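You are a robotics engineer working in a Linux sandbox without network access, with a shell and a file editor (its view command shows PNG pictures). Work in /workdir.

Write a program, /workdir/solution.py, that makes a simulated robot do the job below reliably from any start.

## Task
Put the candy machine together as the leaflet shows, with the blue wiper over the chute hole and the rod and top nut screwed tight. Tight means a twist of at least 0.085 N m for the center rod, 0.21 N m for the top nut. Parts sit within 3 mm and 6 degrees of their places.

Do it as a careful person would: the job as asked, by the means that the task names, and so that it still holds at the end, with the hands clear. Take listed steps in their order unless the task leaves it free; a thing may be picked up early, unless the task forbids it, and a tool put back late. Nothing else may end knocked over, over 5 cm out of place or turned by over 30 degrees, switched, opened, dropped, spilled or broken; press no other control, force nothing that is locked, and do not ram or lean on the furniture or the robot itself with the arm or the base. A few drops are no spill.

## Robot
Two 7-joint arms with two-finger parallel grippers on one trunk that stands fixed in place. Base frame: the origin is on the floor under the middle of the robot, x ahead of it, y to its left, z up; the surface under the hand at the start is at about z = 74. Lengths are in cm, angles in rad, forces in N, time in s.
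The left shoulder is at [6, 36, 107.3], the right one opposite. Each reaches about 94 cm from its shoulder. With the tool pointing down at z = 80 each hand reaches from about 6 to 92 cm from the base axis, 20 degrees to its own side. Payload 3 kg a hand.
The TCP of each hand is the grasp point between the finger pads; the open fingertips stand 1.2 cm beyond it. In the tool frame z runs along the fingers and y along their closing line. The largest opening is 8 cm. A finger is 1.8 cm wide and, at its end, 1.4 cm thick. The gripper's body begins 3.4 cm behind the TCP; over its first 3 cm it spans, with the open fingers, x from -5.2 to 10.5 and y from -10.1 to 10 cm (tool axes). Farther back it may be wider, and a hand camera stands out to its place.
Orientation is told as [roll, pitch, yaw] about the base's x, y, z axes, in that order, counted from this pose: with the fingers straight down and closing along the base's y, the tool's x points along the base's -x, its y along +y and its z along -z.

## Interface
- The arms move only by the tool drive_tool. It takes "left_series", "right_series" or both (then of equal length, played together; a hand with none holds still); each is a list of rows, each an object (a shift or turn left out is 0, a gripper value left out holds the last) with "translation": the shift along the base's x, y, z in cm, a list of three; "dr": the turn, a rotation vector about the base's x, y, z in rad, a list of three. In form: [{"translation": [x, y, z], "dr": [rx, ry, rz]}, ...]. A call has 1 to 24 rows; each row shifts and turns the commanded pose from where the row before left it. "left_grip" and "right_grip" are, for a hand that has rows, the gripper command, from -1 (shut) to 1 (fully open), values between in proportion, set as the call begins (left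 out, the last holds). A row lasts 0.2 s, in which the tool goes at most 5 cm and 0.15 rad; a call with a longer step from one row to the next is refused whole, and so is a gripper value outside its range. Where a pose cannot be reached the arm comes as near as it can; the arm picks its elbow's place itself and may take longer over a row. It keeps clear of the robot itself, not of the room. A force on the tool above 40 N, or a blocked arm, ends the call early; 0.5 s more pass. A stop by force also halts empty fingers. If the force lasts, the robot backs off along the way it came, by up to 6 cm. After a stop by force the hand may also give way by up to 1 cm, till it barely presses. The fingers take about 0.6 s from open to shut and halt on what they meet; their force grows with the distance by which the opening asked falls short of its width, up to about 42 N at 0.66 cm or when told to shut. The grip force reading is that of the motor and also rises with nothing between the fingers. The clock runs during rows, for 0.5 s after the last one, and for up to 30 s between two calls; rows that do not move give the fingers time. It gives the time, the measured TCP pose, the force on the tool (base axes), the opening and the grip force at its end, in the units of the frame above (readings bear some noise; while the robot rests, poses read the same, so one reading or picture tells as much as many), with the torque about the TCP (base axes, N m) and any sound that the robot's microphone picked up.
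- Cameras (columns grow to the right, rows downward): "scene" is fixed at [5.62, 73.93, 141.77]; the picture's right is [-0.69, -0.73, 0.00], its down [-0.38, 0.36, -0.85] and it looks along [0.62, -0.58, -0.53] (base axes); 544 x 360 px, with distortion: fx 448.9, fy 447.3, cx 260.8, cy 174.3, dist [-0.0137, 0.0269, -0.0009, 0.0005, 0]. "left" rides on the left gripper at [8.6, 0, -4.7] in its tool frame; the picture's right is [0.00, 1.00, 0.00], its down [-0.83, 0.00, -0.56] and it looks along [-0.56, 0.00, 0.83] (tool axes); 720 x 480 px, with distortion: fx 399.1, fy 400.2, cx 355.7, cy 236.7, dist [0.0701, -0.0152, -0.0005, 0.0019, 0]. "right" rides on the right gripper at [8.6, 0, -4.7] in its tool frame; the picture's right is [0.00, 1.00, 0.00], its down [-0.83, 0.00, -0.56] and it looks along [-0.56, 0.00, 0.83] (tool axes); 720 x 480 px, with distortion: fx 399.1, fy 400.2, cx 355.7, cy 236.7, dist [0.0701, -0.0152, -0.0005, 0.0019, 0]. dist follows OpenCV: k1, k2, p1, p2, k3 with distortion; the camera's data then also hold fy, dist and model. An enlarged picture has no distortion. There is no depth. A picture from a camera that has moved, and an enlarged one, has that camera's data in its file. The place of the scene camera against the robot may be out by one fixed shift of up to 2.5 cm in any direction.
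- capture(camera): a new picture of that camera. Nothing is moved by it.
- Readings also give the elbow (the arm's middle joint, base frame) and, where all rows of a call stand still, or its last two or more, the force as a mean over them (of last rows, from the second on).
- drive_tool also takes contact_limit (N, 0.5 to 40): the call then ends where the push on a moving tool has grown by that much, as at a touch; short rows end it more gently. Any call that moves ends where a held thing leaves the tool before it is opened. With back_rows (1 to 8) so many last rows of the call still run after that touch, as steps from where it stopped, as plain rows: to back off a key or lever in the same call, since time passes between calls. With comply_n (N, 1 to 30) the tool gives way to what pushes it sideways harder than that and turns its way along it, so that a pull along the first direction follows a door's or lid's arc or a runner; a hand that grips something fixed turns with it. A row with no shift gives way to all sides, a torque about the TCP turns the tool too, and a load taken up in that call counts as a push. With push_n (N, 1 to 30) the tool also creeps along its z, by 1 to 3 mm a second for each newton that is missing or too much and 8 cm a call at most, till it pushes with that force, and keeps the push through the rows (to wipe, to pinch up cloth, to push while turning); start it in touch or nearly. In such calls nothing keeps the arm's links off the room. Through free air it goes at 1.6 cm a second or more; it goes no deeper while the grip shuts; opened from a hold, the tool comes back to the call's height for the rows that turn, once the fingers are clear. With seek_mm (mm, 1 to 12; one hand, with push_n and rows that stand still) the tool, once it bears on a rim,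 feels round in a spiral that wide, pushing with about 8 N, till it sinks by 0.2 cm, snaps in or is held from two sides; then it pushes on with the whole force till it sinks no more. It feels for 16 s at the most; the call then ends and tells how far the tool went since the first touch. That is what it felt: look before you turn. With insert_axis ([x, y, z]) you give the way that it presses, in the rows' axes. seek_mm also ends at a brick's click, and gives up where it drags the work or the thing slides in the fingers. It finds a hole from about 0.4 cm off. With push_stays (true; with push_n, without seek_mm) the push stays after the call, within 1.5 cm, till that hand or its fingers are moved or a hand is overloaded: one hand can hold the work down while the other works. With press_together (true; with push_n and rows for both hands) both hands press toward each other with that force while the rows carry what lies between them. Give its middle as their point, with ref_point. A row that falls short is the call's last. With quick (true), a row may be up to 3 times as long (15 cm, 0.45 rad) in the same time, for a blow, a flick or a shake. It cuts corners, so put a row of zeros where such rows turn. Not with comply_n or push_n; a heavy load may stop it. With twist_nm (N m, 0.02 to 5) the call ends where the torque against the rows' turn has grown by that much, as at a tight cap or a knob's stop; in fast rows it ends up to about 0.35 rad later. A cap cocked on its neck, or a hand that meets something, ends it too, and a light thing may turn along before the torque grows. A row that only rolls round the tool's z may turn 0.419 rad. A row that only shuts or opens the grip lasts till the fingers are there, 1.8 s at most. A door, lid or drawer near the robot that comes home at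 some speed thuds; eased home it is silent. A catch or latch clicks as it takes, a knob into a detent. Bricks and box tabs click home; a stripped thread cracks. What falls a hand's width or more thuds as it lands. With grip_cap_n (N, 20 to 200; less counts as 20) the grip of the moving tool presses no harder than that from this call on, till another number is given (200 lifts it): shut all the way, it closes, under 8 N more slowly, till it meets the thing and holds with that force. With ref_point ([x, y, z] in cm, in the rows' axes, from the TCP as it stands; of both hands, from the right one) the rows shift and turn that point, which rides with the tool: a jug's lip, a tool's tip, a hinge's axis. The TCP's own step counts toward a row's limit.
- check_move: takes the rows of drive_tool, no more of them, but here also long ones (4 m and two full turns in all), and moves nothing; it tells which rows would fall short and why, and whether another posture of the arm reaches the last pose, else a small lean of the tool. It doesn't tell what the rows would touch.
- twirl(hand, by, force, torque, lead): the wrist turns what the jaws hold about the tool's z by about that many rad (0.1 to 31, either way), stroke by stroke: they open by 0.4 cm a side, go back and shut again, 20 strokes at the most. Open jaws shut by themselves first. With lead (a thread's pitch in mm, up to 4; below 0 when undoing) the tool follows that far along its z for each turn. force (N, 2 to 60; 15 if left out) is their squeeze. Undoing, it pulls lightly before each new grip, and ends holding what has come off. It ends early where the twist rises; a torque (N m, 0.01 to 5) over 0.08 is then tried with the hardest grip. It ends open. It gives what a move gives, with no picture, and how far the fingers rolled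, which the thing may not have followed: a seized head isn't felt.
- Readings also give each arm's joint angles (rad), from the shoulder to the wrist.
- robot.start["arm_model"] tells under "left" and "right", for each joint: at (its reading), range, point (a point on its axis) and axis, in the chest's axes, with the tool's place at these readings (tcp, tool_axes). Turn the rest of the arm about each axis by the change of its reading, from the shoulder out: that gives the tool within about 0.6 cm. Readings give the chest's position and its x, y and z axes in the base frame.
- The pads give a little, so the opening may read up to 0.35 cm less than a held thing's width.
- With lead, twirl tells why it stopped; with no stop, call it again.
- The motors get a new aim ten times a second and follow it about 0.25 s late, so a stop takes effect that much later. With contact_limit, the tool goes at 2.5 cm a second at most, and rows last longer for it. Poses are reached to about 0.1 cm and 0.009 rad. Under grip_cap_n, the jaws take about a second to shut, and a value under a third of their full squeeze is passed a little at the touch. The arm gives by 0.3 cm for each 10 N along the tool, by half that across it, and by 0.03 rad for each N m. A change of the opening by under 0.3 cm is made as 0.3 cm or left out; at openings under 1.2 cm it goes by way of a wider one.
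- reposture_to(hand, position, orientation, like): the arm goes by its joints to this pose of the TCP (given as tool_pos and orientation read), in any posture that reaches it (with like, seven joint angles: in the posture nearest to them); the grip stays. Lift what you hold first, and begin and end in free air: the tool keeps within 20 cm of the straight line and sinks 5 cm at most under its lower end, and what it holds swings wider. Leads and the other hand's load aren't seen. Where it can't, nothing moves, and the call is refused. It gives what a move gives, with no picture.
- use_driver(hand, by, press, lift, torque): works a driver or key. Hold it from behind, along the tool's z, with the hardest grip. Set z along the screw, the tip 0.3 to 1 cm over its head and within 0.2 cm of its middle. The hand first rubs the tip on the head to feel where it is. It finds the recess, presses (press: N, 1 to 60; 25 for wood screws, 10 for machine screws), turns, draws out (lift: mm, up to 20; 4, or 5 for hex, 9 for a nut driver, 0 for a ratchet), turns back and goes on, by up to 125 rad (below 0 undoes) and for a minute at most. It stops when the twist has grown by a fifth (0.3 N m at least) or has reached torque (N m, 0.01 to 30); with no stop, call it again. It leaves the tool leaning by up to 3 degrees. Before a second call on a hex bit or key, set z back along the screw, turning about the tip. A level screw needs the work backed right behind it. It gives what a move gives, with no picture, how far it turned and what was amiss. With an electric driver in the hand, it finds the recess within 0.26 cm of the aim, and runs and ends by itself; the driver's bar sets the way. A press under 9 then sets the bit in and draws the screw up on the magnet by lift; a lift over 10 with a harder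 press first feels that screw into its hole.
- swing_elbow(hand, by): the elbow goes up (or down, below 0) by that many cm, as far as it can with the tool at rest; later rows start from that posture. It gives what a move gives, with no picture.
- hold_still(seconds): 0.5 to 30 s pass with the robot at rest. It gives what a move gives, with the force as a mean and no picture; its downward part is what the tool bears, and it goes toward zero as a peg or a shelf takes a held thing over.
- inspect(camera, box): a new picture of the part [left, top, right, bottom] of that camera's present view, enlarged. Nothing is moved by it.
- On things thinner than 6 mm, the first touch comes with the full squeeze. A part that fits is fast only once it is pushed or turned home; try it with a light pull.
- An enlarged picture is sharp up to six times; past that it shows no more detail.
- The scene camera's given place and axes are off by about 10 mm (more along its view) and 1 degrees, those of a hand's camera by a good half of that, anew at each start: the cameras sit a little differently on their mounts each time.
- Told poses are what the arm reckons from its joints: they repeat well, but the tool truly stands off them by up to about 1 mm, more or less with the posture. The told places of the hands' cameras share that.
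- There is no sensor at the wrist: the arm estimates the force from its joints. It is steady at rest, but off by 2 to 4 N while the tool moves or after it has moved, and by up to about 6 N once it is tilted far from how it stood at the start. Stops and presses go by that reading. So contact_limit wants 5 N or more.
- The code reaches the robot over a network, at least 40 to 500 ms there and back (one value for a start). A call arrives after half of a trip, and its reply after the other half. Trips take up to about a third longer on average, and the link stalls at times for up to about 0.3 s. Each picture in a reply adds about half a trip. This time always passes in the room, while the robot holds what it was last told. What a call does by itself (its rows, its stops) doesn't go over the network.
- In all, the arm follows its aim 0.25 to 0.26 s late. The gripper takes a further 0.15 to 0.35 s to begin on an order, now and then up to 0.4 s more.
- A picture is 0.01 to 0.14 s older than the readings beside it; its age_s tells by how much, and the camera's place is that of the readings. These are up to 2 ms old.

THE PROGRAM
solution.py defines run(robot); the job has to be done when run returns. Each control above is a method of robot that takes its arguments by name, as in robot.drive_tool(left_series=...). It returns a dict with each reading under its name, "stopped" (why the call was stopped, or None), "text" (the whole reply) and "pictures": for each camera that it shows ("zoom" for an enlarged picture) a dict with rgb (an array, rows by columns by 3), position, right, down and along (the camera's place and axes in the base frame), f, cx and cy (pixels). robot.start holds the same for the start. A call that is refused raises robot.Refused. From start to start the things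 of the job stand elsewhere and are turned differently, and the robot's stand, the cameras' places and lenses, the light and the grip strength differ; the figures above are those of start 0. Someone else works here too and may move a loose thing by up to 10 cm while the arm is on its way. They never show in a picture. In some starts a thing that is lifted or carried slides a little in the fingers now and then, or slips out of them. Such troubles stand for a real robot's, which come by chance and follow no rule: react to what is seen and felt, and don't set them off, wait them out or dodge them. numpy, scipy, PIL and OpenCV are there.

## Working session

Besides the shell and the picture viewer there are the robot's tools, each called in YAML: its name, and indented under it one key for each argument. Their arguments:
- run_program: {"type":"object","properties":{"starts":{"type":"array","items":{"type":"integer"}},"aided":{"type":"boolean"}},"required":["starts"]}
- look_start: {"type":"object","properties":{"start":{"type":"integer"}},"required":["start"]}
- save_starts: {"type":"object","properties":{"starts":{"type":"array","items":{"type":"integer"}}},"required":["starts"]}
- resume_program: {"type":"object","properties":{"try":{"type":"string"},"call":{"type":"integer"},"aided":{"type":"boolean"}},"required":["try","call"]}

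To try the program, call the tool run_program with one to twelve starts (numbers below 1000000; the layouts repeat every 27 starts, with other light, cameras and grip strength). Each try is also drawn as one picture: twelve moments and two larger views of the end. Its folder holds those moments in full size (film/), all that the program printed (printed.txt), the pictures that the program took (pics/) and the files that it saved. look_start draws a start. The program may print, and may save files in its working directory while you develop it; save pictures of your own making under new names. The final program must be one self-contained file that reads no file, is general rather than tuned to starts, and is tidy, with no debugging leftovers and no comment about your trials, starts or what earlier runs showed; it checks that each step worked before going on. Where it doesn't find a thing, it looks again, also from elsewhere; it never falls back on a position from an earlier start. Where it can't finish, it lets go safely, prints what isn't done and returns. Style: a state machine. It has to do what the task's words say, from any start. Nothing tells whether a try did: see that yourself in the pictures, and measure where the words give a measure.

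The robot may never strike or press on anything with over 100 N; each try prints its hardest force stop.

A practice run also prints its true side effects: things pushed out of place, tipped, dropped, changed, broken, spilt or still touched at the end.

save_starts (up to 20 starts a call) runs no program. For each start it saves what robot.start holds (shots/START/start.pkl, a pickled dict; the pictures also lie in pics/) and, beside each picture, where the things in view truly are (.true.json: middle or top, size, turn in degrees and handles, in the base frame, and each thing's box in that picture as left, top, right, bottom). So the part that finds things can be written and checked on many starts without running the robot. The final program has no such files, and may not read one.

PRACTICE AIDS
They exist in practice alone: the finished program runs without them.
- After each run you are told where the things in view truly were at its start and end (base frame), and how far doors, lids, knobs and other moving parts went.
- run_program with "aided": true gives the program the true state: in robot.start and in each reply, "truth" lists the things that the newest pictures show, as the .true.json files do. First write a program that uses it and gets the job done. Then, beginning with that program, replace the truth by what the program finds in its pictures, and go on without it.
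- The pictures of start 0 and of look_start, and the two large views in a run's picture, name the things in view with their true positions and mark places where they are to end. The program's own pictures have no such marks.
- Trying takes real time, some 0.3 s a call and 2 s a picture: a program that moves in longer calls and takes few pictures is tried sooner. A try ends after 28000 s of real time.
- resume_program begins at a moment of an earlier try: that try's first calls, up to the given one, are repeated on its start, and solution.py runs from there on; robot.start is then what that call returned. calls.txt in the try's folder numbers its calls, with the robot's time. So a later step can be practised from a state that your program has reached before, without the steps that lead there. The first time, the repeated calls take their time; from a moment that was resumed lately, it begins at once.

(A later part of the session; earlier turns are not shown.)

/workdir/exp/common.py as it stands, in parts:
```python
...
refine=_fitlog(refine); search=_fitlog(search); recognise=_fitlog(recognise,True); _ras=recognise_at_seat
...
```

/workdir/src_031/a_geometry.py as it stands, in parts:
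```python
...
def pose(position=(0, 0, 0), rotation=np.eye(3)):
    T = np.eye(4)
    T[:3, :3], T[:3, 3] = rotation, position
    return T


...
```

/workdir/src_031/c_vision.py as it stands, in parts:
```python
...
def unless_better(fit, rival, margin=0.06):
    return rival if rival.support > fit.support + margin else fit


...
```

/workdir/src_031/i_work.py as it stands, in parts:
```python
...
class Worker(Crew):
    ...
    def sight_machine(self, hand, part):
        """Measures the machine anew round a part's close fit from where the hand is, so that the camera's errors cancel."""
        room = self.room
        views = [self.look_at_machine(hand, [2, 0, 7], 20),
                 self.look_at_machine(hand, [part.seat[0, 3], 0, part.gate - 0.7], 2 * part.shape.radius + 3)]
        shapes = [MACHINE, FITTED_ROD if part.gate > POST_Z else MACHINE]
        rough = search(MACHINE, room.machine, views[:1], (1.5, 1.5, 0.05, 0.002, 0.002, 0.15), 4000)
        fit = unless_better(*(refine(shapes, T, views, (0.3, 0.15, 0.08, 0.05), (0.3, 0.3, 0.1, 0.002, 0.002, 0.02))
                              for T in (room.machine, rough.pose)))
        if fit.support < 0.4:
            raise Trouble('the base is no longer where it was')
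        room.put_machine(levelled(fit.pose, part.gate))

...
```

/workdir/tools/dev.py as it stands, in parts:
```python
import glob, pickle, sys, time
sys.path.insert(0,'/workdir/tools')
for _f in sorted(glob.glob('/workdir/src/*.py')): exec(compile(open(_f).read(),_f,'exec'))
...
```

```bash
cd /workdir; cat src/e_room.py
```

```text
# ---------------------------------------------------------------- the parts and the room that things take up

class Solid:
    """A box, or with two half sizes a cylinder or a ring, that tells how far points are from it."""
    ring = 0.0

    def __init__(self, T, half, corners, rounding=0.0, ring=0.0):
        self.into, self.half, self.rounding, self.ring = inverse(T), np.array(half) - rounding, rounding, ring
        self.corners = apply(T, corners)

    def distance(self, points):
        local = abs(apply(self.into, points))
        if len(self.half) == 2:
            local = np.stack([abs(np.hypot(local[..., 0], local[..., 1]) - self.ring), local[..., 2]], -1)
        beyond = local - self.half
        return norm(np.maximum(beyond, 0), axis=-1) + np.minimum(beyond.max(-1), 0) - self.rounding


def drum(T, radius, z0, z1, rounding=0.0):
    half = (z1 - z0) / 2
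    corners = [hoop(radius - rounding * (1 - np.cos(a)), side * (half - rounding * (1 - np.sin(a))), 0.5)
               for side in (-1, 1) for a in (0, 0.5, 1)]
    return Solid(T @ lift(z0 + half), (radius, half), np.concatenate(corners), rounding)


def tube(T, inner, outer, z0, z1):
    half = (z1 - z0) / 2
    return Solid(T @ lift(z0 + half), ((outer - inner) / 2, half), np.r_[hoop(outer, -half), hoop(outer, half)],
                 ring=(outer + inner) / 2)


def block(T, x0, x1, y0, y1, z0, z1):
    low, high = np.array([x0, y0, z0]), np.array([x1, y1, z1])
    half = (high - low) / 2
    return Solid(T @ pose(low + half), half, half * list(itertools.product((-1, 1), repeat=3)))


def grid(x0, x1, y0, y1, z0, z1, spacing=1.4):
    """Points on the faces of a box."""
    axes = [np.linspace(a, b, int(np.ceil(abs(b - a) / spacing)) + 1) for a, b in ((x0, x1), (y0, y1), (z0, z1))]
    points = np.array(list(itertools.product(*axes)))
    return points[(np.isclose(points, [x0, y0, z0]) | np.isclose(points, [x1, y1, z1])).any(1)]


def hoop(radius, z, spacing=1.5):
    corners = polygon(radius, max(6, int(2 * np.pi * radius / spacing)))
    return np.c_[corners, np.full(len(corners), z)]


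HAND_BODY = np.concatenate([
    grid(-2, 2, -9.8, 9.8, -3.4, -3.4), grid(-2.7, 2.7, -10.3, 10.3, -6.5, -6.5, 1.8),
    grid(-3.2, 3.2, -10.3, 10.3, -10.5, -10.5, 3.3), grid(-5.2, -3, -1.7, 1.7, -8, -4.1, 2.0),
    [(x, y, z) for x, z in ((9.6, -4.6), (10.9, -6.4), (8.7, -8), (7.3, -6), (5, -7.5)) for y in (-1.3, 1.3)],
    grid(-3.2, 3.2, -9, -9, -15, -11, 3.3),
    hoop(4.5, -11, 2.5), hoop(4.6, -16, 3), hoop(5.5, -21, 3), hoop(5.5, -27, 3)])


def finger_points(width):
    one = np.concatenate([grid(-0.87, 0.87, 0, 1.4, 1.22, 1.22, 0.9), grid(-1, 1, 1.5, 1.5, -0.5, -0.5),
                          grid(-1.05, 1.05, 2.6, 2.6, -2.4, -2.4)]) + [0, width / 2, 0]
    return np.r_[one, one * [1, -1, 1]]


def body_solids(tool):
    return [block(tool, -2.2, 2.2, -10, 10, -7, -3.4), block(tool, -3.2, 3.2, -10.3, 10.3, -15, -6),
            block(tool, -5.2, 10.9, -1.7, 1.7, -8, -4.1), drum(tool, 5.5, -28, -10)]


def finger_solids(tool, width):
    return [block(tool, -1, 1, *sorted(side * np.array([width / 2, width / 2 + thickness])), z0, z1)
            for side in (-1, 1) for thickness, z0, z1 in ((1.5, -1.2, 1.22), (2.6, -3.4, -1.2))]


def distance_to(solids, points):
    """How far sets of points stay from all of the solids."""
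    return np.min([solid.distance(points).min(-1) for solid in solids], 0)


Patch = namedtuple('Patch', 'colour radius height marks')
Grip = namedtuple('Grip', 'width z force')
Thread = namedtuple('Thread', 'length twist squeeze')
THREAD_PITCH = 0.1
RECOGNISED = 0.58


@dataclass(eq=False)
class Part:
    """What is known of a part beforehand, and where it was last seen.

    patch: the spot of colour that it shows, with the points of its own at which
    that may be centred. drums: the room that it takes up.
    seat: its place in the machine's frame. turns: how many like positions it has
    in a full turn, 0 if it is round. stops: the heights at which it is held still
    and looked at on its way down. gate: the height at which its close fit begins.
    thread: how far it is screwed down, the twist (N m) that counts as tight, and a
    squeeze at which the pads slip a little above that. under: the grip for when it
    has fallen over. lying: the patch that it shows then, if that is another.
    """
    name: str
    shape: Shape
    patch: Patch
    drums: list
    grip: Grip
    seat: np.ndarray
    turns: int
    stops: tuple
    gate: float
    thread: Thread = None
    under: Grip = None
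    lying: Patch = None
    pose: np.ndarray = None
    placed: bool = False
    tight: bool = False

    def done(self):
        return self.placed and (self.tight or not self.thread)

    def note(self, fit):
        """Takes a fit for the part's pose if it is good enough, and tells whether it was."""
        if fit.support > RECOGNISED:
            self.pose = fit.pose
        return fit.support > RECOGNISED

    def on_post(self):
        return self.seat[0, 3] == 0

    def grip_now(self):
        return self.under if self.under and lean_of(self.pose) > rad(70) else self.grip

    def mark(self):
        return apply(self.pose, self.patch.marks[0])

    def solids(self):
        return [drum(self.pose, *size) for size in self.drums]

    def points(self):
        return np.concatenate([hoop(radius, z) for radius, z0, z1, *_ in self.drums
                               for z in np.linspace(max(z0, 0), z1, int((z1 - z0) / 3) + 2)])

    def middle(self):
        return apply(self.pose, self.shape.middle)

    def lowest(self):
        return apply(self.pose, self.points())[:, 2].min()

    def size(self):
        return max(2 * self.shape.radius, self.shape.height)


def list_parts():
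    """The parts in the leaflet's order."""
    steel = (-0.18, 0.44, -0.05)
    return [
        Part('gear', gear_shape(), Patch((-0.16, 0.44, -1.5), 2.3, 1.6, [0.9 * UP]), [(2.45, 0, 0.8), (1.3, 0, 2.8)],
             Grip(2.2, 3.1, 40), lift(7.0), 6, (17.0,), SQUARE_Z, under=Grip(4.9, -0.35, 30)),
        Part('wheel', wheel_shape(), Patch((-0.18, 0.45, 0.3), 4.3, 1.8, [1.1 * UP]), [(4.4, 0, 1.1), (1.86, 0, 2.4)],
             Grip(3.34, 2.7, 40), lift(7.8), 6, (17.0,), 9.8),
        Part('wiper', wiper_shape(), Patch((-0.82, 0.92, -0.47), 2.6, 1.1, [(2.2, 0, 0.4)]), [(4.4, 0, 0.25), (1.3, 0, 1.7)],
             Grip(2.6, 1.9, 40), lift(10.2), 1, (17.0,), SQUARE_Z),
        Part('rod', rod_shape(), Patch(steel, 0.5, 10.0, [9.3 * UP]), [(0.7, 0, 8.6), (0.3, 0, 10.9)],
             Grip(1.4, 7.9, 40), lift(SQUARE_Z), 0, (16.0,), POST_Z, Thread(0.6, 0.085, 22), Grip(1.4, 2.4, 40),
             Patch(steel, 0.7, 1.2, np.outer([1, 3.2, 5.4, 7.6], UP))),
        Part('globe', globe_shape(), Patch((-0.12, 0.23, 0.0), 6.3, 5.7, [5 * UP]), [(6.6, -1.3, 10.1, 5.6), (2.7, 9, 11.15)],
             Grip(5.4, 11.3, 25), lift(LEDGE_Z), 0, (25.5, 12.5), RIM_Z),
        Part('lid', lid_shape(), Patch((0.84, 0.29, -1.0), 2.8, 2.0, [1.3 * UP]), [(2.9, 0, 1.6)],
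             Grip(5.8, 1.8, 25), lift(20.1), 0, (26.5,), 22.8, under=Grip(5.8, 0.25, 25)),
        Part('nut', nut_shape(), Patch(steel, 1.3, 2.1, [1.4 * UP]), [(1.4, 0, 2.3)],
             Grip(2.8, 1.85, 40), lift(21.7), 0, (25.5,), 22.8, Thread(0.6, 0.21, 28), Grip(2.8, 0.35, 40)),
        Part('dish', dish_shape(), Patch(steel, 2.6, 2.4, [1.7 * UP]), [(2.7, 0, 2.0)],
             Grip(5.4, 2.3, 20), pose([SEAT_X, 0, 0.95]), 0, (7.5,), 1.3, under=Grip(4.2, -0.5, 20))]


BOARD_Z = 0.9
AMPLE = 3.0


def carried(poses, points):
    return points @ np.swapaxes(poses[..., :3, :3], -1, -2) + poses[..., None, :3, 3]


class Room:
    """Where the machine, the leaflet and the parts are."""

    def __init__(self):
        self.machine = self.frame = None
        self.leaflet = []
        self.parts = list_parts()
        self.extras = []
        self.bounds = (-25.0, 20.0, -56.0, 56.0)

    @property
    def table(self):
        return self.machine[2, 3]

    def part(self, name):
        return next(part for part in self.parts if part.name == name)

    def put_machine(self, T):
        """Notes where the base stands; what sits in it goes along."""
        for part in self.parts:
            if part.placed:
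                part.pose = T @ inverse(self.machine) @ part.pose
        self.machine = T

    def seat_error(self, part):
        """How far a part is from its seat: aside, above, and in angle."""
        off = inverse(self.machine @ part.seat) @ part.pose
        twist = abs(wrap(bearing(off[:3, 0]), 2 * np.pi / part.turns)) if part.turns else 0.0
        x, y, above = apply(off, part.shape.middle) - part.shape.middle
        return np.hypot(x, y), above, max(lean_of(off), twist)

    def judge(self, part):
        """Notes whether a part is in its seat, or on its thread; the wheel's seat is turned as the gear is."""
        aside, above, angle = self.seat_error(part)
        part.placed = aside < 0.28 and angle < rad(5) and above < (part.thread.length + 0.4 if part.thread else 0.25)
        part.tight = part.tight and part.placed and above < 0.2
        if part.placed and part.name == 'gear':
            wheel = self.part('wheel')
            wheel.seat = pose(wheel.seat[:3, 3]) @ spin(bearing((inverse(self.machine) @ part.pose)[:3, 0]))

    def over_well(self, T):
        return norm((T - self.machine)[:2, 3]) < 5

    def let_fall(self, part):
        """Notes that a part which nothing holds has come down, onto the table or towards its seat."""
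        ground = self.table + (part.seat[2, 3] if self.over_well(part.pose) else BOARD_Z)
        part.pose = shifted(part.pose, min(ground - part.lowest(), 0) * UP)

    def due(self, part):
        return all(other.done() for other in self.parts[:self.parts.index(part)])

    def before(self, part):
        """The room as it will be when all that comes before a part is in its seat."""
        room = copy.copy(self)
        count = self.parts.index(part)
        room.parts = [replace(other, pose=self.machine @ other.seat) for other in self.parts[:count]] + self.parts[count:]
        return room

    def with_hand(self, hand):
        """The room with a hand and its load standing in it."""
        room = copy.copy(self)
        room.extras = [*self.extras, *body_solids(hand.pose), *finger_solids(hand.pose, hand.width)]
        if hand.load:
            room.extras += replace(hand.load, pose=hand.held_pose()).solids()
        return room

    def put_leaflet(self, T, half_width):
        leaning = T @ pose(rotation=turn([0, -LEAFLET_LEAN, 0]))
        self.leaflet = [block(leaning, -1.5, 0.1, -half_width, half_width, 0, 30.3),
                        block(T, -15.5, -7, -half_width, half_width, 0, 12), block(T, -7, -3, -half_width, half_width, 0, 5)]

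    def put_table(self, T):
        """Notes the frame in which the table's bounds are told; till the leaflet is seen, all behind the base counts as it."""
        self.frame = levelled(T)
        self.put_leaflet(self.frame @ pose([-9, 0, 0]), 40)

    def solids(self, without=None):
        T = self.machine
        solids = [drum(T, 6.2, 0, 1.0), drum(T, 5.8, 0, FLOOR_Z), tube(T, 4.6, 5.8, 0, RIM_Z), drum(T, 0.5, 0, POST_Z),
                  block(T, 0, 12.8, -3.4, 3.4, 0, 1.3), block(T, 0, 6.45, -1.7, 1.7, 0, 5.5),
                  block(T, -2.2, 2.2, 0, 7.6, 2.7, 5.4), *self.leaflet, *self.extras]
        for part in self.parts:
            if part is not without and part.pose is not None:
                solids += part.solids()
        return solids

    def walls(self):
        """Whatever lies behind the table and beside it counts as a wall."""
        back, front, left, right = self.bounds
        return [block(self.frame, *ground, 0, 100) for ground in (
            (back - 40, back, left, right), (back, front, left - 40, left), (back, front, right, right + 40))]

    def clearance(self, poses, points, without=None, floor=BOARD_Z):
        """For each pose, how far the points that ride with it stay from everything."""
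        world = carried(poses, points)
        least = np.minimum(world[..., 2].min(-1) - self.table - floor, AMPLE)
        centres, extent = world.mean(-2), norm(points - points.mean(0), axis=1).max()
        for solid in self.solids(without) + self.walls():
            near = solid.distance(centres) < extent + AMPLE
            least[near] = np.minimum(least[near], solid.distance(world[near]).min(-1))
        return least

    def screens(self, without=None):
        """What may hide a thing from a camera."""
        return [(MACHINE, self.machine)] + [(part.shape, part.pose) for part in self.parts
                                            if part is not without and part.pose is not None]
```

```bash
cd /workdir; cat src/f_plan.py
```

```text
# ---------------------------------------------------------------- planning

YAWS = rad(np.arange(0, 360, 15))
PITCHES = rad([-50, -40, -35, -30, -20, -10, 0, 10, 20, 30, 40, 50, 57])
STANDOFF = 6.0
RELEASE = 1.2
PINCH = 0.75
CARRY_Z = 13.5
STROKE_STEP = 0.14

Option = namedtuple('Option', 'cost hand tool detail', defaults=[None])


def ranked(options):
    return sorted((option for option in options if np.isfinite(option.cost)), key=lambda option: option.cost)


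def penalty(value, least, enough):
    """Nothing from enough on, 1 at least, and endless below that."""
    return np.where(value < least, np.inf, (np.maximum(enough - value, 0) / (enough - least)) ** 2)


def backed_off(tools, distance=STANDOFF):
    return tools @ lift(-distance)


def arm_cost(hand, poses, leeway=0.0):
    """Grows near the arm's limits, and as the wrist straightens, which makes the elbow wander."""
    return penalty(hand.ease(poses), 0.8 - leeway, 3.5) + (np.maximum(0.6 - hand.posture(poses)[1], 0) / 0.2) ** 2


def lane_cost(hand, room, tools, heights=(), without=None, floor=BOARD_Z, leeway=0.0):
    """The cost of tool poses that are come to along the fingers, and are also raised by the heights."""
    lane = np.array([*(backed_off(tools, share * STANDOFF) for share in (0, 0.5, 1)),
                     *(shifted(tools, height * UP) for height in heights)])
    cost = arm_cost(hand, lane, leeway).max(0)
    fair = np.isfinite(cost)
    cost[fair] += 2 * penalty(room.clearance(lane[:, fair], HAND_BODY, without, floor).min(0), 0.4 - leeway, 1.8)
    return cost


def opening_for(grip):
    return min(grip.width + 1.8, WIDEST)


def finger_room(room, part, tools):
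    """How far the open fingers stay from the ground and from other things, and the hand's body from the part."""
    ground = np.clip(part.lowest() - room.table, 0, BOARD_Z)
    fingers = room.clearance(tools, finger_points(opening_for(part.grip_now())), part, ground - 0.2)
    return np.minimum(fingers, distance_to(part.solids(), carried(tools, HAND_BODY)))


def pick_cost(hand, room, part, tools):
    cost = lane_cost(hand, room, tools, (1.5,), part) + 0.1 * abs(hand.posture(tools)[2])
    fair = np.isfinite(cost)
    cost[fair] += penalty(finger_room(room, part, tools[fair]), 0.25, 0.5)
    return cost


def place_cost(hand, room, part, holds, leeway=0.0):
    """The cost of tool poses, given in the part's frame, with the part in its seat."""
    tools = room.machine @ part.seat @ holds
    rise = part.stops[0] - part.seat[2, 3] if part.on_post() else 1.0
    slant = np.arccos(-(tools @ NOMINAL_MOUNT)[..., 2, 2])
    cost = lane_cost(hand, room, tools, (rise / 2, rise), part, 0.0, leeway) + (np.maximum(slant - rad(40), 0) / rad(30)) ** 2
    if not part.on_post():
        lane = np.array([backed_off(tools, distance) for distance in (0, 1.5, 3)])
        cost += 2 * penalty(room.clearance(lane, finger_points(part.grip.width + RELEASE), part, 0.0).min(0), 0.4 - leeway, 1.2)
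    return cost


def seatings(part):
    """The turns about its axis at which a part may be seated, as indices into YAWS."""
    return np.arange(0, len(YAWS), len(YAWS) // (part.turns or len(YAWS)))


def misfit(part, yaws):
    """Endless where the fingers would not close on the flats of a six-sided hub."""
    return np.where((part.turns == 6) & (abs(wrap(yaws, np.pi / 3)) > 0.01), np.inf, 0.0)


def usual_holds(hand, room, part, higher=0.0):
    """Tool poses in a part's frame for each of YAWS and PITCHES, with their costs at the seat and in themselves."""
    holds = np.array([[tool_pose(UP * (part.grip.z + higher), yaw, pitch) for pitch in PITCHES] for yaw in YAWS])
    seated = place_cost(hand, room, part, holds)
    return (holds, np.min([np.roll(seated, -k, 0) for k in seatings(part)], 0),
            (PITCHES / rad(30)) ** 2 + 3 * higher + misfit(part, YAWS)[:, None])


def plan_grasps(hands, room, part):
    """Grasps that suit both where the part lies and its seat, best first."""
    grasps = []
    for hand, higher in itertools.product(hands, (0.0, 0.3, 0.6)):
        if higher and (part.grip.z > 3 or any(grasp.cost < 3 * higher for grasp in grasps)):
            continue
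        holds, seated, awkward = usual_holds(hand, room, part, higher)
        fair = np.isfinite(seated + awkward)
        tools = part.pose @ holds[fair]
        costs = (seated + awkward)[fair] + pick_cost(hand, room, part, tools)
        grasps += [Option(cost, hand, tool) for cost, tool in zip(costs, tools)]
    return ranked(grasps)


def plan_any_grasps(hands, room, part):
    """Grasps that only have to get a part out from where it lies, best first.

    A grasp is told by its yaw, pitch and roll and its shift from the usual place.
    The likeliest ones are varied a few times over, to find a way into a tight spot.
    """
    grip = part.grip_now()
    core = part.pose @ lift(grip.z) @ pose(rotation=turn([np.pi * (grip is part.under), 0, 0])) @ lift(-PINCH)
    steepest = min(0.7 + lean_of(core), 1.7)
    sideways = 2.2 if part.lying and grip is part.under else 0.5
    low, high = np.array([[-7, -steepest, -0.35, -sideways, -0.45, 0], [7, steepest, 0.35, sideways, 0.45, 0.6]])
    chance, grasps = np.random.default_rng(0), []
    for hand in hands:
        ways = chance.uniform(low, high, (2400, 6))
        ways[:800, 2:] = 0
        for width in (0.3, 0.2, 0.1, 0.05):
            if part.turns == 6 and grip is part.grip:
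                ways[:, 0] -= wrap(ways[:, 0], np.pi / 3)
            tools = core @ np.array([tool_pose((0, 0, 0), yaw, pitch) @ pose(rotation=turn([roll, 0, 0])) @ pose((x, y, -PINCH - higher))
                                     for yaw, pitch, roll, x, y, higher in ways])
            awkward = ((ways[:, 1:] / [0.9, 0.2, 0.8 * sideways, 0.5, 0.4]) ** 2).sum(1) + (np.arccos(-tools[:, 2, 2]) / 0.6) ** 2
            _, pitch, roll, x, _, higher = abs(ways.T)
            bite = np.minimum(0.3 + 0.6 * abs(np.cos(pitch)) - higher - grip.width / 2 * roll, 0.8 - x * abs(np.cos(pitch)))
            lane = np.array([tools, backed_off(tools)])
            margin = np.min([hand.ease(lane).min(0) - 0.8, room.clearance(lane, HAND_BODY, part).min(0) - 0.4,
                             4 * (finger_room(room, part, tools) - 0.25), 4 * bite], 0)
            best = np.argsort(0.03 * awkward - np.minimum(margin, 1))[:30]
            costs = awkward[best] + pick_cost(hand, room, part, tools[best]) + penalty(bite[best], 0, 0.3)
            grasps += [Option(cost, hand, tool) for cost, tool in zip(costs, tools[best])]
            ways = np.clip(np.repeat(ways[best], 20, 0) + width * chance.normal(size=(600, 6)) * np.minimum(high, 1), low, high)
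    return ranked(grasps)


def plan_takeovers(giver, taker, room):
    """The taker's poses in the frame of the giver's load that keep the hands apart, best first."""
    part, held = giver.load, inverse(giver.hold)
    holds, seated, costs = usual_holds(taker, room, part)
    if not part.turns:
        holds = spin(wrap(bearing(held[:3, 1]), YAWS[1])) @ holds
    if room.due(part):
        costs = costs + np.minimum(seated, 12)
    lane = np.array([backed_off(holds, distance) for distance in (0, 1, 2.5, STANDOFF)])
    body = carried(lane, HAND_BODY)
    fingers = carried(lane, np.r_[finger_points(part.grip.width), finger_points(opening_for(part.grip))])
    bodies_apart = np.min([distance_to(body_solids(held), body), distance_to(body_solids(held), fingers),
                           distance_to(finger_solids(held, giver.width), body)], (0, 1))
    fingers_apart = distance_to(finger_solids(held, giver.width) + finger_solids(held, giver.width + RELEASE), fingers).min(0)
    costs = costs + 2 * penalty(bodies_apart, 0.8, 2.5) + 2 * penalty(fingers_apart, 0.2, 0.6)
    return ranked(Option(cost, taker, hold) for cost, hold in zip(costs.ravel(), holds.reshape(-1, 4, 4)))


def plan_meetings(giver, taker, room):
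    """Tool poses at which the giver offers its load in front of the trunk, best first; the detail is the taker's."""
    def cost_for(hand, tools):
        return lane_cost(hand, room, tools, floor=4.0) + 0.2 * abs(hand.posture(tools)[2]) + 3 * tools[:, 0, 2] ** 2

    towards = bearing(taker.shoulder - giver.shoulder)
    places = np.array([pose((giver.shoulder + taker.shoulder) / 2 + [ahead, 0, -3], turn_onto(UP, heading(towards + slew)))
                       @ spin(roll) for ahead in (50, 44) for slew in rad([0, -15, 15]) for roll in YAWS])
    offers = places @ inverse(giver.hold)
    offered, meetings = cost_for(giver, offers), []
    for takeover in plan_takeovers(giver, taker, room)[:16]:
        takes = places @ takeover.tool
        costs = takeover.cost + offered + cost_for(taker, takes)
        meetings += [Option(cost, giver, offer, take) for cost, offer, take in zip(costs, offers, takes)]
    return ranked(meetings)


def plan_rests(hand, room, spots):
    """Tool poses that put the load on free spots, as nearly upright as can be, best first. Each spot comes with a cost."""
    part, later = hand.load, room.before(hand.load)
    closing, points = unit(inverse(hand.hold)[:3, 1] * [1, 1, 0]), part.points()
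    for tip in sorted(YAWS, key=lambda tip: 6 * abs(np.sin(tip)) + abs(wrap(tip))):
        stances = np.array([spin(yaw) @ pose(rotation=turn(tip * closing)) @ pose(-part.shape.middle) for yaw in YAWS])
        stances = shifted(stances, (BOARD_Z - apply(stances[0], points)[:, 2].min()) * UP)
        rests = []
        for cost, spot in spots:
            places = shifted(stances, spot)
            tools = hand.tool_for(places)
            costs = cost + lane_cost(hand, later, tools, (3,)) + lane_cost(hand, room, tools, (3,))
            room_round = np.minimum(later.clearance(shifted(places, AMPLE * UP), points, floor=-AMPLE),
                                    room.clearance(places, points, floor=-AMPLE))
            costs[room_round < AMPLE] = np.inf
            rests.append(Option(costs.min(), hand, tools[costs.argmin()]))
        if ranked(rests):
            return ranked(rests)
    return []


def plan_seatings(hand, room):
    """The turns at which a hand can seat its load, best first, as seats in the machine's frame."""
    part = hand.load
    turnings = np.array([spin(yaw) for yaw in YAWS[seatings(part)]])
    costs = place_cost(hand, room, part, turnings @ inverse(hand.hold), leeway=0.35)
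    return ranked(Option(cost, hand, None, seat) for cost, seat in zip(costs, part.seat @ turnings))


def plan_strokes(hands, room, part):
    """Grasps from which a part on the post can be turned clockwise, best first; the detail is by how many steps."""
    strokes = []
    yaws = -np.arange(0, 4 * np.pi, STROKE_STEP)
    axis = pose(apply(part.pose, part.grip.z * UP))
    for hand, pitch in itertools.product(hands, rad([0, -8, -16, -24])):
        tools = axis @ np.array([tool_pose((0, 0, 0), yaw, pitch) for yaw in yaws])
        costs = lane_cost(hand, room, tools, without=part)
        for steps in (24, 18, 13, 9):
            worst = np.lib.stride_tricks.sliding_window_view(costs, steps + 1).max(1)
            strokes.append(Option(worst.min() + (pitch / rad(12)) ** 2 + 48 / steps, hand, tools[worst.argmin()], steps))
    return ranked(strokes)


def plan_route(hand, room, target):
    """Corners of a way to the target that keeps clear of everything, or None."""
    start, points = hand.pose, hand.points()
    ends = np.array([start, target])
    lowest = carried(ends, points)[..., 2].min(1)
    far = norm((target - start)[:2, 3]) > 15
    raised = ends[:, 2, 3] + np.maximum(room.table + CARRY_Z - lowest, 0) * far
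    end_clearance, end_ease = room.clearance(ends, points), hand.ease(ends)
    for rise, pull in sorted(itertools.product((0, 3, 6, 10, 14, 19, 25, 32), (0, 5, 11, 20)),
                             key=lambda way: way[0] + 1.5 * way[1]):
        heights = np.maximum(raised, raised.min() + rise)
        inward = (hand.shoulder - ends[:, :3, 3]) * [1, 1, 0]
        inward = unit(inward) * np.clip(norm(inward, axis=1, keepdims=True) - HOME_REACH, 0, pull)
        corners = [start, *shifted(ends, inward + (heights - ends[:, 2, 3])[:, None] * UP), target]
        path = np.array([T for a, b in itertools.pairwise(corners) for T in hand.way(a, b, 1.5, 0.15)])
        gone = norm((path[:, None, :3, 3] - ends[:, :3, 3]) * [1, 1, 0.1], axis=-1)
        if (hand.ease(path) < min(0.8, end_ease.min() - 0.1)).any():
            continue
        wanted = np.minimum((end_clearance - 0.25 + 0.15 * gone).min(1), 2.0)
        if (room.clearance(path, points) >= wanted).all():
            return corners[1:]
    return None


def plan_views(hands, room, point, distance, slant, unlike=(), part=None):
    """Tool poses whose camera looks at a point, best first; for a part, with nothing in the way.

    slant is the wanted angle of the sight from straight down; unlike holds camera
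    places that the new one should differ from.
    """
    slants = rad(np.arange(0, 71, 10))
    found = []
    for further, hand in itertools.product((0, 6, 14), hands):
        if further and any(view.cost < further / 4 for view in found):
            continue
        tools = np.array([[tool_pose((0, 0, 0), yaw, CAMERA_SLANT - s) for s in slants] for yaw in YAWS])
        cameras = tools @ hand.mount
        back = -cameras[..., :3, 2]
        tools = shifted(tools, point + (distance + further) * back - cameras[..., :3, 3])
        cost = 2 * arm_cost(hand, tools) + ((slants - slant) / rad(20)) ** 2 + further / 4
        cost += 0.25 * abs(hand.posture(tools)[2] - hand.posture(hand.pose)[2])
        cost += 0.01 * norm(tools[..., :3, 3] - hand.pose[:3, 3], axis=-1)
        for eye in unlike:
            cost += 6 * penalty(norm(back - unit(eye - point), axis=-1), 0, 0.7)
        fair = np.isfinite(cost)
        tools, back, cost = tools[fair], back[fair], cost[fair]
        cost += penalty(room.clearance(tools, hand.points(), floor=CARRY_Z - 2), 1.8, 3.0)
        if part is not None:
            sight = point + back[:, None] * np.linspace(3, distance, 14)[:, None]
            cost += 12 * penalty(distance_to(room.solids(part), sight), -2.5, 2.5)
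        found += [Option(c, hand, tool) for c, tool in zip(cost, tools)]
    return ranked(found)
```

```bash
cd /workdir; cat src/g_find.py
```

```text
# ---------------------------------------------------------------- finding things by their colour

CELL = 0.25
FLAT, TUMBLED = rad([0, 18, 180, 162]), rad([120, 90, 140, 45])

Sighting = namedtuple('Sighting', 'score point patch')


class Chart:
    """A level grid in some frame, onto which views are laid as if all lay at one height."""

    def __init__(self, frame, x0, x1, y0, y1):
        self.frame = frame
        x, y = np.meshgrid(np.arange(x0, x1, CELL), np.arange(y0, y1, CELL), indexing='ij')
        self.cells = np.stack([x, y, 0 * x], -1)

    def laid(self, view, layer, height):
        """A layer of the view's size as it lies on the grid."""
        pixels = view.project(apply(self.frame @ lift(height), self.cells)).astype(np.float32)
        return cv2.remap(layer.astype(np.float32), pixels, None, cv2.INTER_LINEAR)


def ring_mean(values, inner, outer):
    reach = int(outer / CELL) + 1
    distance = CELL * np.hypot(*np.mgrid[-reach:reach + 1, -reach:reach + 1])
    kernel = ((distance >= inner) & (distance <= outer)).astype(np.float32)
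    return cv2.filter2D(values, -1, kernel / kernel.sum(), borderType=cv2.BORDER_CONSTANT)


def machine_guesses(view, table):
    """Poses of the machine that the red in a view suggests."""
    chart = Chart(lift(table), 15, 105, -85, 85)
    red = np.clip((view.tones[..., 0] - 0.3) / 0.3, 0, 1) * view.free()
    layers = [chart.laid(view, red, z) for z in (0.6, 4.5, 9)]
    score = sum(ring_mean(layer, 0, 5.6) for layer in layers) / 3
    if score.max() < 0.5:
        return []
    centre = chart.cells.reshape(-1, 3)[score.argmax()] + table * UP
    tongue = ring_mean(layers[0], 0, 3.0)
    yaws = bearing(view.eye - centre) + rad(np.arange(-110, 111, 2))
    cells = np.round(((centre + SEAT_X * np.array([heading(yaw) for yaw in yaws])) - chart.cells[0, 0]) / CELL)
    red = tongue[tuple(np.clip(cells[:, :2].astype(int), 0, np.array(tongue.shape) - 1).T)]
    return [pose(centre) @ spin(yaws[np.convolve(red, np.hanning(15), 'same').argmax()])]


def unlike_wood(view):
    return ((view.tones / [0.08, 0.13, 0.5]) ** 2).sum(-1)


def tinted(view, colour):
    """For each pixel, how much more it is like a colour than like wood."""
    colour = np.array(colour)
    off = (((view.tones - colour) / (0.25 * abs(colour) + [0.1, 0.1, 0.4])) ** 2).sum(-1)
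    return 1 / (1 + np.exp(np.minimum(off - np.minimum(unlike_wood(view), 7), 30)))


def table_bounds(room, views):
    """How far the table is seen to reach from the machine, to the first long edge: back, front, left and right."""
    chart = Chart(room.frame, -45, 45, -90, 90)
    frees = [view.free(solid.corners for solid in room.solids()) for view in views]
    seen = sum(chart.laid(view, free, 0) for view, free in zip(views, frees))[..., None]
    tones = sum(chart.laid(view, free[..., None] * view.tones / [0.08, 0.13, 0.3], 0) for view, free in zip(views, frees))
    tones = np.where(seen > 0.5, tones / np.maximum(seen, 0.5), np.nan)
    x, y = chart.cells[:, 0, 0], chart.cells[0, :, 1]
    bounds = []
    for places, lines in ((x, tones[:, abs(y) < 50]), (y, tones[abs(x) < 25].swapaxes(0, 1))):
        steps = norm(np.roll(lines, 3, 0) - np.roll(lines, -3, 0), axis=-1)
        edges = np.array([np.isfinite(line).sum() < 20 or np.nanpercentile(line, 25) > 1 for line in steps])
        for outward in (-1, 1):
            bounds.append(outward * float(abs(places[edges & (outward * places > 16)]).min(initial=places[-1]) + 0.5))
    return tuple(bounds)


def sightings(room, views, part, patch, count=4):
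    """Where on the table there is a spot like the patch, likeliest first."""
    chart, radius, height = Chart(room.frame, *room.bounds), patch.radius, patch.height
    hulls = [solid.corners for solid in room.solids(part)]
    low, high = np.reshape(room.bounds, (2, 2)).T
    total, weight = 0.0, 0.25
    for view in views:
        ground = apply(inverse(room.frame), view.at_height(np.mgrid[:view.size[0], :view.size[1]].T, room.table))
        free = view.free(hulls) * ((ground[..., :2] > low + 0.5) & (ground[..., :2] < high - 0.5)).all(-1)
        tint = tinted(view, patch.colour)
        layers = (tint * free, np.maximum(tint, 0.7 * (unlike_wood(view) > 7)) * free, free)
        tint, alien, free = (chart.laid(view, layer, height) for layer in layers)
        seen = ring_mean(free, 0, radius)
        score = ring_mean(tint, 0, radius) / np.maximum(seen, 0.3)
        for inner, outer, share in ((radius + 0.5, radius + 1.7, 0.7), (radius + 1.7, radius + 5, 0.2)):
            score -= share * ring_mean(alien, inner, outer) / np.maximum(ring_mean(free, inner, outer), 0.3)
        total, weight = total + seen * score, weight + seen
    score, found = total / weight, []
    while len(found) < count and score.max() > 0.1:
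        best = chart.cells.reshape(-1, 3)[score.argmax()]
        found.append(Sighting(float(score.max()), apply(room.frame, best + height * UP), patch))
        score[norm(chart.cells - best, axis=-1) < radius + 2] = 0
    return found


def has_strayed(room, views, part):
    """Whether a part that waits on the table should show in the views and does not."""
    if part.pose is None or part.placed or not any(view.contains(view.project(part.mark()), 40) for view in views):
        return False
    return all(norm((sighting.point - part.mark())[:2]) > 2 for sighting in sightings(room, views, part, part.patch))


def plain_spots(room, views, radius):
    """Places on the table, each with a cost that grows where its colour is uneven, as on a board's edge."""
    chart = Chart(room.frame, *room.bounds)
    frees = [view.free() for view in views]
    seen = sum(chart.laid(view, free, BOARD_Z / 2) for view, free in zip(views, frees))
    tones = sum(chart.laid(view, free[..., None] * view.tones / [0.03, 0.03, 0.08], BOARD_Z / 2)
                for view, free in zip(views, frees)) / np.maximum(seen, 0.5)[..., None]
    uneven = (ring_mean(tones ** 2, 0, radius) - ring_mean(tones, 0, radius) ** 2).sum(-1)
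    cost = np.where(ring_mean(seen.clip(max=1), 0, radius + 4) > 0.97, uneven, np.inf)
    cost[chart.cells[..., 0] < -3] = np.inf
    cells, cost = chart.cells[::12, ::12].reshape(-1, 3), cost[::12, ::12].ravel()
    return [(cost[i], apply(room.frame, cells[i])) for i in cost.argsort()[:80] if np.isfinite(cost[i])]


def resting(room, part, sighting, lean):
    """Poses in which a part may rest at a lean with its patch where that was seen."""
    directions = max(1, round(22 * np.sin(lean)))
    for k, yaw, mark in itertools.product(range(directions), likely_yaws(part)[0], sighting.patch.marks):
        T = pose(rotation=turn(lean * heading(2 * np.pi * k / directions))) @ spin(yaw)
        shift = sighting.point - apply(T, mark)
        rise = room.table + BOARD_Z / 2 - apply(T, part.points())[:, 2].min() - shift[2]
        if abs(rise) < 2.2:
            yield shifted(T, shift + rise * UP)


def likely_yaws(part):
    """The turns about its axis at which to try a part's shape, and the spread round each."""
    yaws = np.arange(12) * np.pi / 6 if part.turns == 1 else [0.0]
    return yaws, np.pi / len(yaws) / part.turns if part.turns else 0.001


def settled(shape, fit, views):
    """A fit with the support that it has when each view may be a little off by itself."""
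    fit = refine(shape, fit.pose, views, (0.15, 0.08))
    alone = [refine(shape, fit.pose, [view], (0.2, 0.12, 0.08), (0.1, 0.1, 0.1, 0.01, 0.01, 0.01)) for view in views]
    return Fit(fit.pose, max(fit.support, np.mean([each.support for each in alone])))


def recognise_leaning(room, part, sighting, views, leans):
    fits = [Fit(pose(sighting.point), 0.0)]
    for lean in leans:
        guesses = list(resting(room, part, sighting, lean))
        spread = (1.0, 1.0, 0.6 if lean in FLAT else 1.1, 0.16, 0.16, likely_yaws(part)[1])
        if guesses:
            fits.append(settled(part.shape, search_among(part.shape, guesses, views, spread), views))
        if fits[-1].support > 0.85 and part.name != 'nut':
            break
    return best_fit(fits)


def recognise(room, part, sighting, views, fallen):
    """The best fit of a part at a sighting: either way up, flat or on an edge, and if it may have fallen, on its side."""
    leans = np.r_[FLAT, TUMBLED] if fallen else FLAT
    fit = recognise_leaning(room, part, sighting, views, leans)
    if fallen and 0.3 < fit.support < 0.72:
        closer = sighting._replace(point=apply(fit.pose, np.mean(sighting.patch.marks, 0)))
        return best_fit([fit, recognise_leaning(room, part, closer, views, leans)])
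    return fit


def recognise_at_seat(room, part, views):
    """The best fit of a part that is in its seat or caught above it."""
    yaws, between = likely_yaws(part)
    guesses = [room.machine @ part.seat @ lift(height) @ spin(yaw) for height in (0.3, 1.5, 2.7, 3.9, 5.1) for yaw in yaws]
    return settled(part.shape, search_among(part.shape, guesses, views, (0.7, 0.7, 0.7, 0.2, 0.2, between)), views)
```

```bash
cd /workdir; head -16 src/a_geometry.py; cat exp/common.py | cut -c1-230 | head -90
```

```text
"""Assembles the candy machine of the leaflet with a two-armed robot.

Every part is found by fitting a model of its edges to hand camera pictures. The
same fit tells how a part sits in the fingers and whether it ended in its place.
Lengths are in cm and angles in rad; a pose is a 4 x 4 matrix.
"""
import copy
import itertools
from collections import Counter, namedtuple
from dataclasses import dataclass, replace
from enum import Enum, auto
from functools import cached_property

import cv2
import numpy as np
from scipy.spatial.transform import Rotation

import pickle, time, functools, traceback, base64, zlib
np.set_printoptions(precision=3,suppress=True,linewidth=200)
_n=[0]; LOG=open('log.txt','w'); _depth=[0]; _room=[None]; _calls=[0]; _now=[0.0]; STATE=None
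def log(*a): print(*a,file=LOG,flush=True)
class Counting:
    def __init__(s,robot): s._r=robot; s.start=robot.start; s.Refused=robot.Refused
    def __getattr__(s,k):
        f=getattr(s._r,k)
        def w(**a):
            _calls[0]+=1
            try: r=f(**a)
            except s.Refused as e: log('    REFUSED',k,e); raise
            _now[0]=r.get('t',_now[0])
            snd=[l for l in r['text'].split('\n') if 'sound' in l.lower() or 'heard' in l.lower()]
            if snd: log('    SOUND',snd)
            return r
        return w
def keep(name,view,items=(),gamma=0.7):
    im=(255*(view.rgb[:,:,::-1]/255.)**gamma).astype(np.uint8).copy()
    for k,(shape,T) in enumerate(items):
        for u,v in view.project(apply(T,view.sight(shape,T).points)): cv2.circle(im,(int(u*16),int(v*16)),20,[(0,255,0),(255,0,255),(255,255,0),(0,255,255)][k%4],-1,cv2.LINE_AA,4)
    cv2.imwrite(f'k{view.n:03d}_{name}.jpg',im)
def show(T): return f"{T[:3,3].round(3)} lean {np.degrees(lean_of(T)):.1f}@{np.degrees(bearing(T[:3,2])):.0f} yaw {np.degrees(bearing(T[:3,0])):.1f}"
def _name(shape):
    if isinstance(shape,list): shape=shape[-1]
    if shape is MACHINE: return 'machine'
    if shape is FITTED_ROD: return 'fittedrod'
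    for p in _room[0].parts:
        if p.shape is shape: return p.name
    return 'other'
def _vdump(v): return dict(png=cv2.imencode('.png',v.rgb)[1],f=v.f,cx=v.centre[0],cy=v.centre[1],camera=v.camera,**v.info)
def _vload(d,room):
    d=dict(d,rgb=cv2.imdecode(d['png'],1)); sh={p.name:p.shape for p in room.parts}; sh['machine']=MACHINE
    v=View(d,d['camera'],[(fingers_shape(d['width']),d['tool'])]+[(sh[k],T) for k,T in d['screens']])
    v.info={k:d[k] for k in ('wide','tool','width','side','screens','machine','poses','point','n')}; v.n=d['n']
    if d['wide']: v.filled=cv2.morphologyEx((v.rgb.sum(-1)>0).astype(np.float32),cv2.MORPH_CLOSE,np.ones((5,5),np.uint8))
    return v
_look=Hand.look
def look(self,point=None,size=None,screens=()):
    v=_look(self,point,size,screens); _n[0]+=1; v.n=_n[0]
    v.info=dict(wide=point is None,tool=self.measured,width=self.width,side=self.side,n=v.n,
        screens=[(_name(s),T) for s,T in screens],machine=_room[0].machine,poses={p.name:p.pose for p in _room[0].parts},point=point)
    pickle.dump(_vdump(v),open(f'v{v.n:03d}.pkl','wb'))
    return v
Hand.look=look
def _fitlog(fn,isrec=False):
    @functools.wraps(fn)
    def w(*a,**k):
        _depth[0]+=1; t=time.process_time()
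        try: fit=fn(*a,**k)
        finally: _depth[0]-=1
        if _depth[0]==0:
            shapes,guess,views=(a[1].shape,None,a[3]) if isrec else a[:3]
            if hasattr(views[0],'n'):
                d='' if guess is None or np.ndim(guess)!=2 else f'd {(fit.pose-guess)[:3,3].round(3)} r {np.degrees(turn_of(fit.pose@inverse(guess))).round(1)}'
                log(f'  {fn.__name__} {_name(shapes)} v{[v.n for v in views]} s={fit.support:.2f} {show(fit.pose)} {d} ({time.process_time()-t:.1f}s)')
                pickle.dump(dict(name=_name(shapes),fn=fn.__name__,guess=tuple(a[2])[:2] if isrec and a[2] is not None else guess,fit=fit.pose,support=fit.support,views=[v.n for v in views]),open(f'f{views[-1].n:03d}_{fn.__name__}
                for s,v in paired(shapes,views): keep(_name(s),v,[(s,fit.pose)])
        return fit
    return w
refine=_fitlog(refine); search=_fitlog(search); recognise=_fitlog(recognise,True); _ras=recognise_at_seat
def recognise_at_seat(room,part,views): return _fitlog(lambda r,p,x,v:_ras(r,p,v),True)(room,part,None,views)
search_among=_fitlog(search_among)
_drive=Hand.drive; _own=Hand.own_move
def _state(h): return f"c{_calls[0]} t={h.reply['t']:.0f} at {h.measured[:3,3].round(2)} w={h.width:.2f} g={h.reply[h.side+'_grip_force']:.0f} F={h.force.round(1)} M={h.torque.round(2)} e={h.outward*(h.elbow-h.shoulder)[1]:.0f}"
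def drive(self,path,**k):
    r=_drive(self,path,**k)
    extra=[l for l in self.reply['text'].split('\n') if l and not l.startswith(('left','right','chest','t:','stopped'))]
    log(f'    {self.side[0]} drive{len(path)} {" ".join(f"{a}={b}" for a,b in k.items())} {_state(self)} off {(self.measured-path[-1])[:3,3].round(2)}',('STOP '+r if r else '')[:160].replace('the force on the tool changed by as mu
    return r
def own_move(self,control,**k):
    r=_own(self,control,**k); log(f'    {self.side[0]} {control} {k} {_state(self)} stopped={r["stopped"]} |',[l for l in r['text'].split('\n') if not l.startswith(('left','right','chest','t:'))]); return r
Hand.drive=drive; Hand.own_move=own_move
def _steplog(cls,name):
    fn=getattr(cls,name)
    def w(self,*a,**k):
        log(' >',name,*[x.name for x in a if isinstance(x,Part)])
        r=fn(self,*a,**k)
        if name=='sight_seated': log('  SEAT',a[1].name,np.round(self.room.seat_error(a[1]),3))
        return r
    setattr(cls,name,w)
for _c in (Crew,Worker):
    for _m in list(vars(_c)):
        if callable(vars(_c)[_m]) and _m not in ('__init__','other','free_hands','wide_view','home','park','go','go_to_best','face','put_machine','close_views','empty_first','views_round','find_parts','sight_load','sight_machine',
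_stroke=Worker.stroke
def stroke(self,hand,part,path,*a,**k):
    r=_stroke(self,hand,part,path,*a,**k); log(f'  TWIST {part.name} {len(path)-1} {r:.2f}'); return r
Worker.stroke=stroke
_go=Crew.go
```

```bash
cd /workdir; sed -n 90,140p exp/common.py | cut -c1-250; python - <<'E'
import sys; sys.path.insert(0,'/workdir/tools'); from ed import *
sub('a_geometry.py','from functools import cached_property','from functools import cached_property, reduce')
sub('i_work.py','''        fit = unless_better(*(refine(shapes, T, views, (0.3, 0.15, 0.08, 0.05), (0.3, 0.3, 0.1, 0.002, 0.002, 0.02))
                              for T in (room.machine, rough.pose)))
''','''        fit = reduce(unless_better, (refine(shapes, T, views, (0.3, 0.15, 0.08, 0.05), (0.3, 0.3, 0.1, 0.002, 0.002, 0.02))
                                     for T in (room.machine, pose(rough.pose[:3, 3], room.machine[:3, :3]), rough.pose)))
''')
E
```

```text
_go=Crew.go
def go(self,hand,target):
    r=_go(self,hand,target); ly=lean_and_yaw(target)
    log(f'    {hand.side[0]} go {r} {target[:3,3].round(1)} lean {np.degrees(norm(ly[0])):.0f} yaw {np.degrees(ly[1]):.0f} off {norm((hand.measured-target)[:3,3]):.2f} swing {np.degrees(hand.elbow_swing()):.0f} j={hand.joints.round(1)}'); return r
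Crew.go=go
_cal=Hand.calibrate
def calibrate(self):
    s=_cal(self); log('  cal',self.side,round(s,2),self.mount[:3,3]); return s
Hand.calibrate=calibrate
def _plain(x,job):
    if isinstance(x,Part): return ('@part',x.name)
    if isinstance(x,Hand): return ('@hand',x.side)
    if isinstance(x,View): return ('@view',x.n)
    if isinstance(x,Solid): return ('@solid',vars(x))
    if isinstance(x,State): return ('@state',x.name)
    if isinstance(x,Counter): return ('@counter',[(_plain(k,job),v) for k,v in x.items()])
    if isinstance(x,Option): return ('@option',[_plain(y,job) for y in x])
    if type(x) in (list,tuple): return type(x)(_plain(y,job) for y in x)
    return x
def _rich(x,job,views):
    if type(x) is tuple and x and isinstance(x[0],str) and x[0].startswith('@'):
        k,v=x
        if k=='@part': return job.room.part(v)
        if k=='@hand': return job.worker.hands[v=='right']
        if k=='@view': return _vload(views[v],job.room)
        if k=='@state': return State[v]
        if k=='@counter': return Counter({_rich(a,job,views):b for a,b in v})
        if k=='@option': return Option(*[_rich(y,job,views) for y in v])
        if k=='@solid': s=Solid.__new__(Solid); vars(s).update(v); return s
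    if type(x) in (list,tuple): return type(x)(_rich(y,job,views) for y in x)
    return x
_SKIP=('model','robot','worker','room','hands','parts','reply','shape','patch','lying','grip','thread','under','drums','stops','gate','name','turns')
def _objs(job): return [job,job.worker,job.room,*job.worker.hands,*job.room.parts]
def save_state(job,state):
    S=dict(state=state,calls=_calls[0],n=_n[0],objs=[{k:_plain(v,job) for k,v in vars(o).items() if k not in _SKIP} for o in _objs(job)],views=[v.n for v in job.worker.overview])
    pickle.dump(S,open(f's{_calls[0]:04d}_{state.lower()}_{job.part.name if job.part else ""}.state','wb'))
def _statelog(name):
    fn=getattr(Job,name)
    def w(self):
        _room[0]=self.room; save_state(self,name.upper())
        log(f'== {name.upper()} {self.part.name if self.part else ""} call {_calls[0]} t={_now[0]:.0f}')
        try: return fn(self)
        except (Trouble,self.robot.Refused) as e: log('!! TROUBLE',e); raise
        except Exception: log(traceback.format_exc()); raise
    setattr(Job,name,w)
for _s in State:
    if _s is not State.END: _statelog(_s.name.lower())
def resume(robot):
    r=robot.hold_still(seconds=0.5)
    S=min(pickle.loads(zlib.decompress(base64.b64decode(STATE))),key=lambda S:sum(norm(o['measured'][:3,3]-r[o['side']+'_tool_pos']) for o in S['objs'][3:5]))
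    robot.start=S['start']; job=Job(robot); _room[0]=job.room
```

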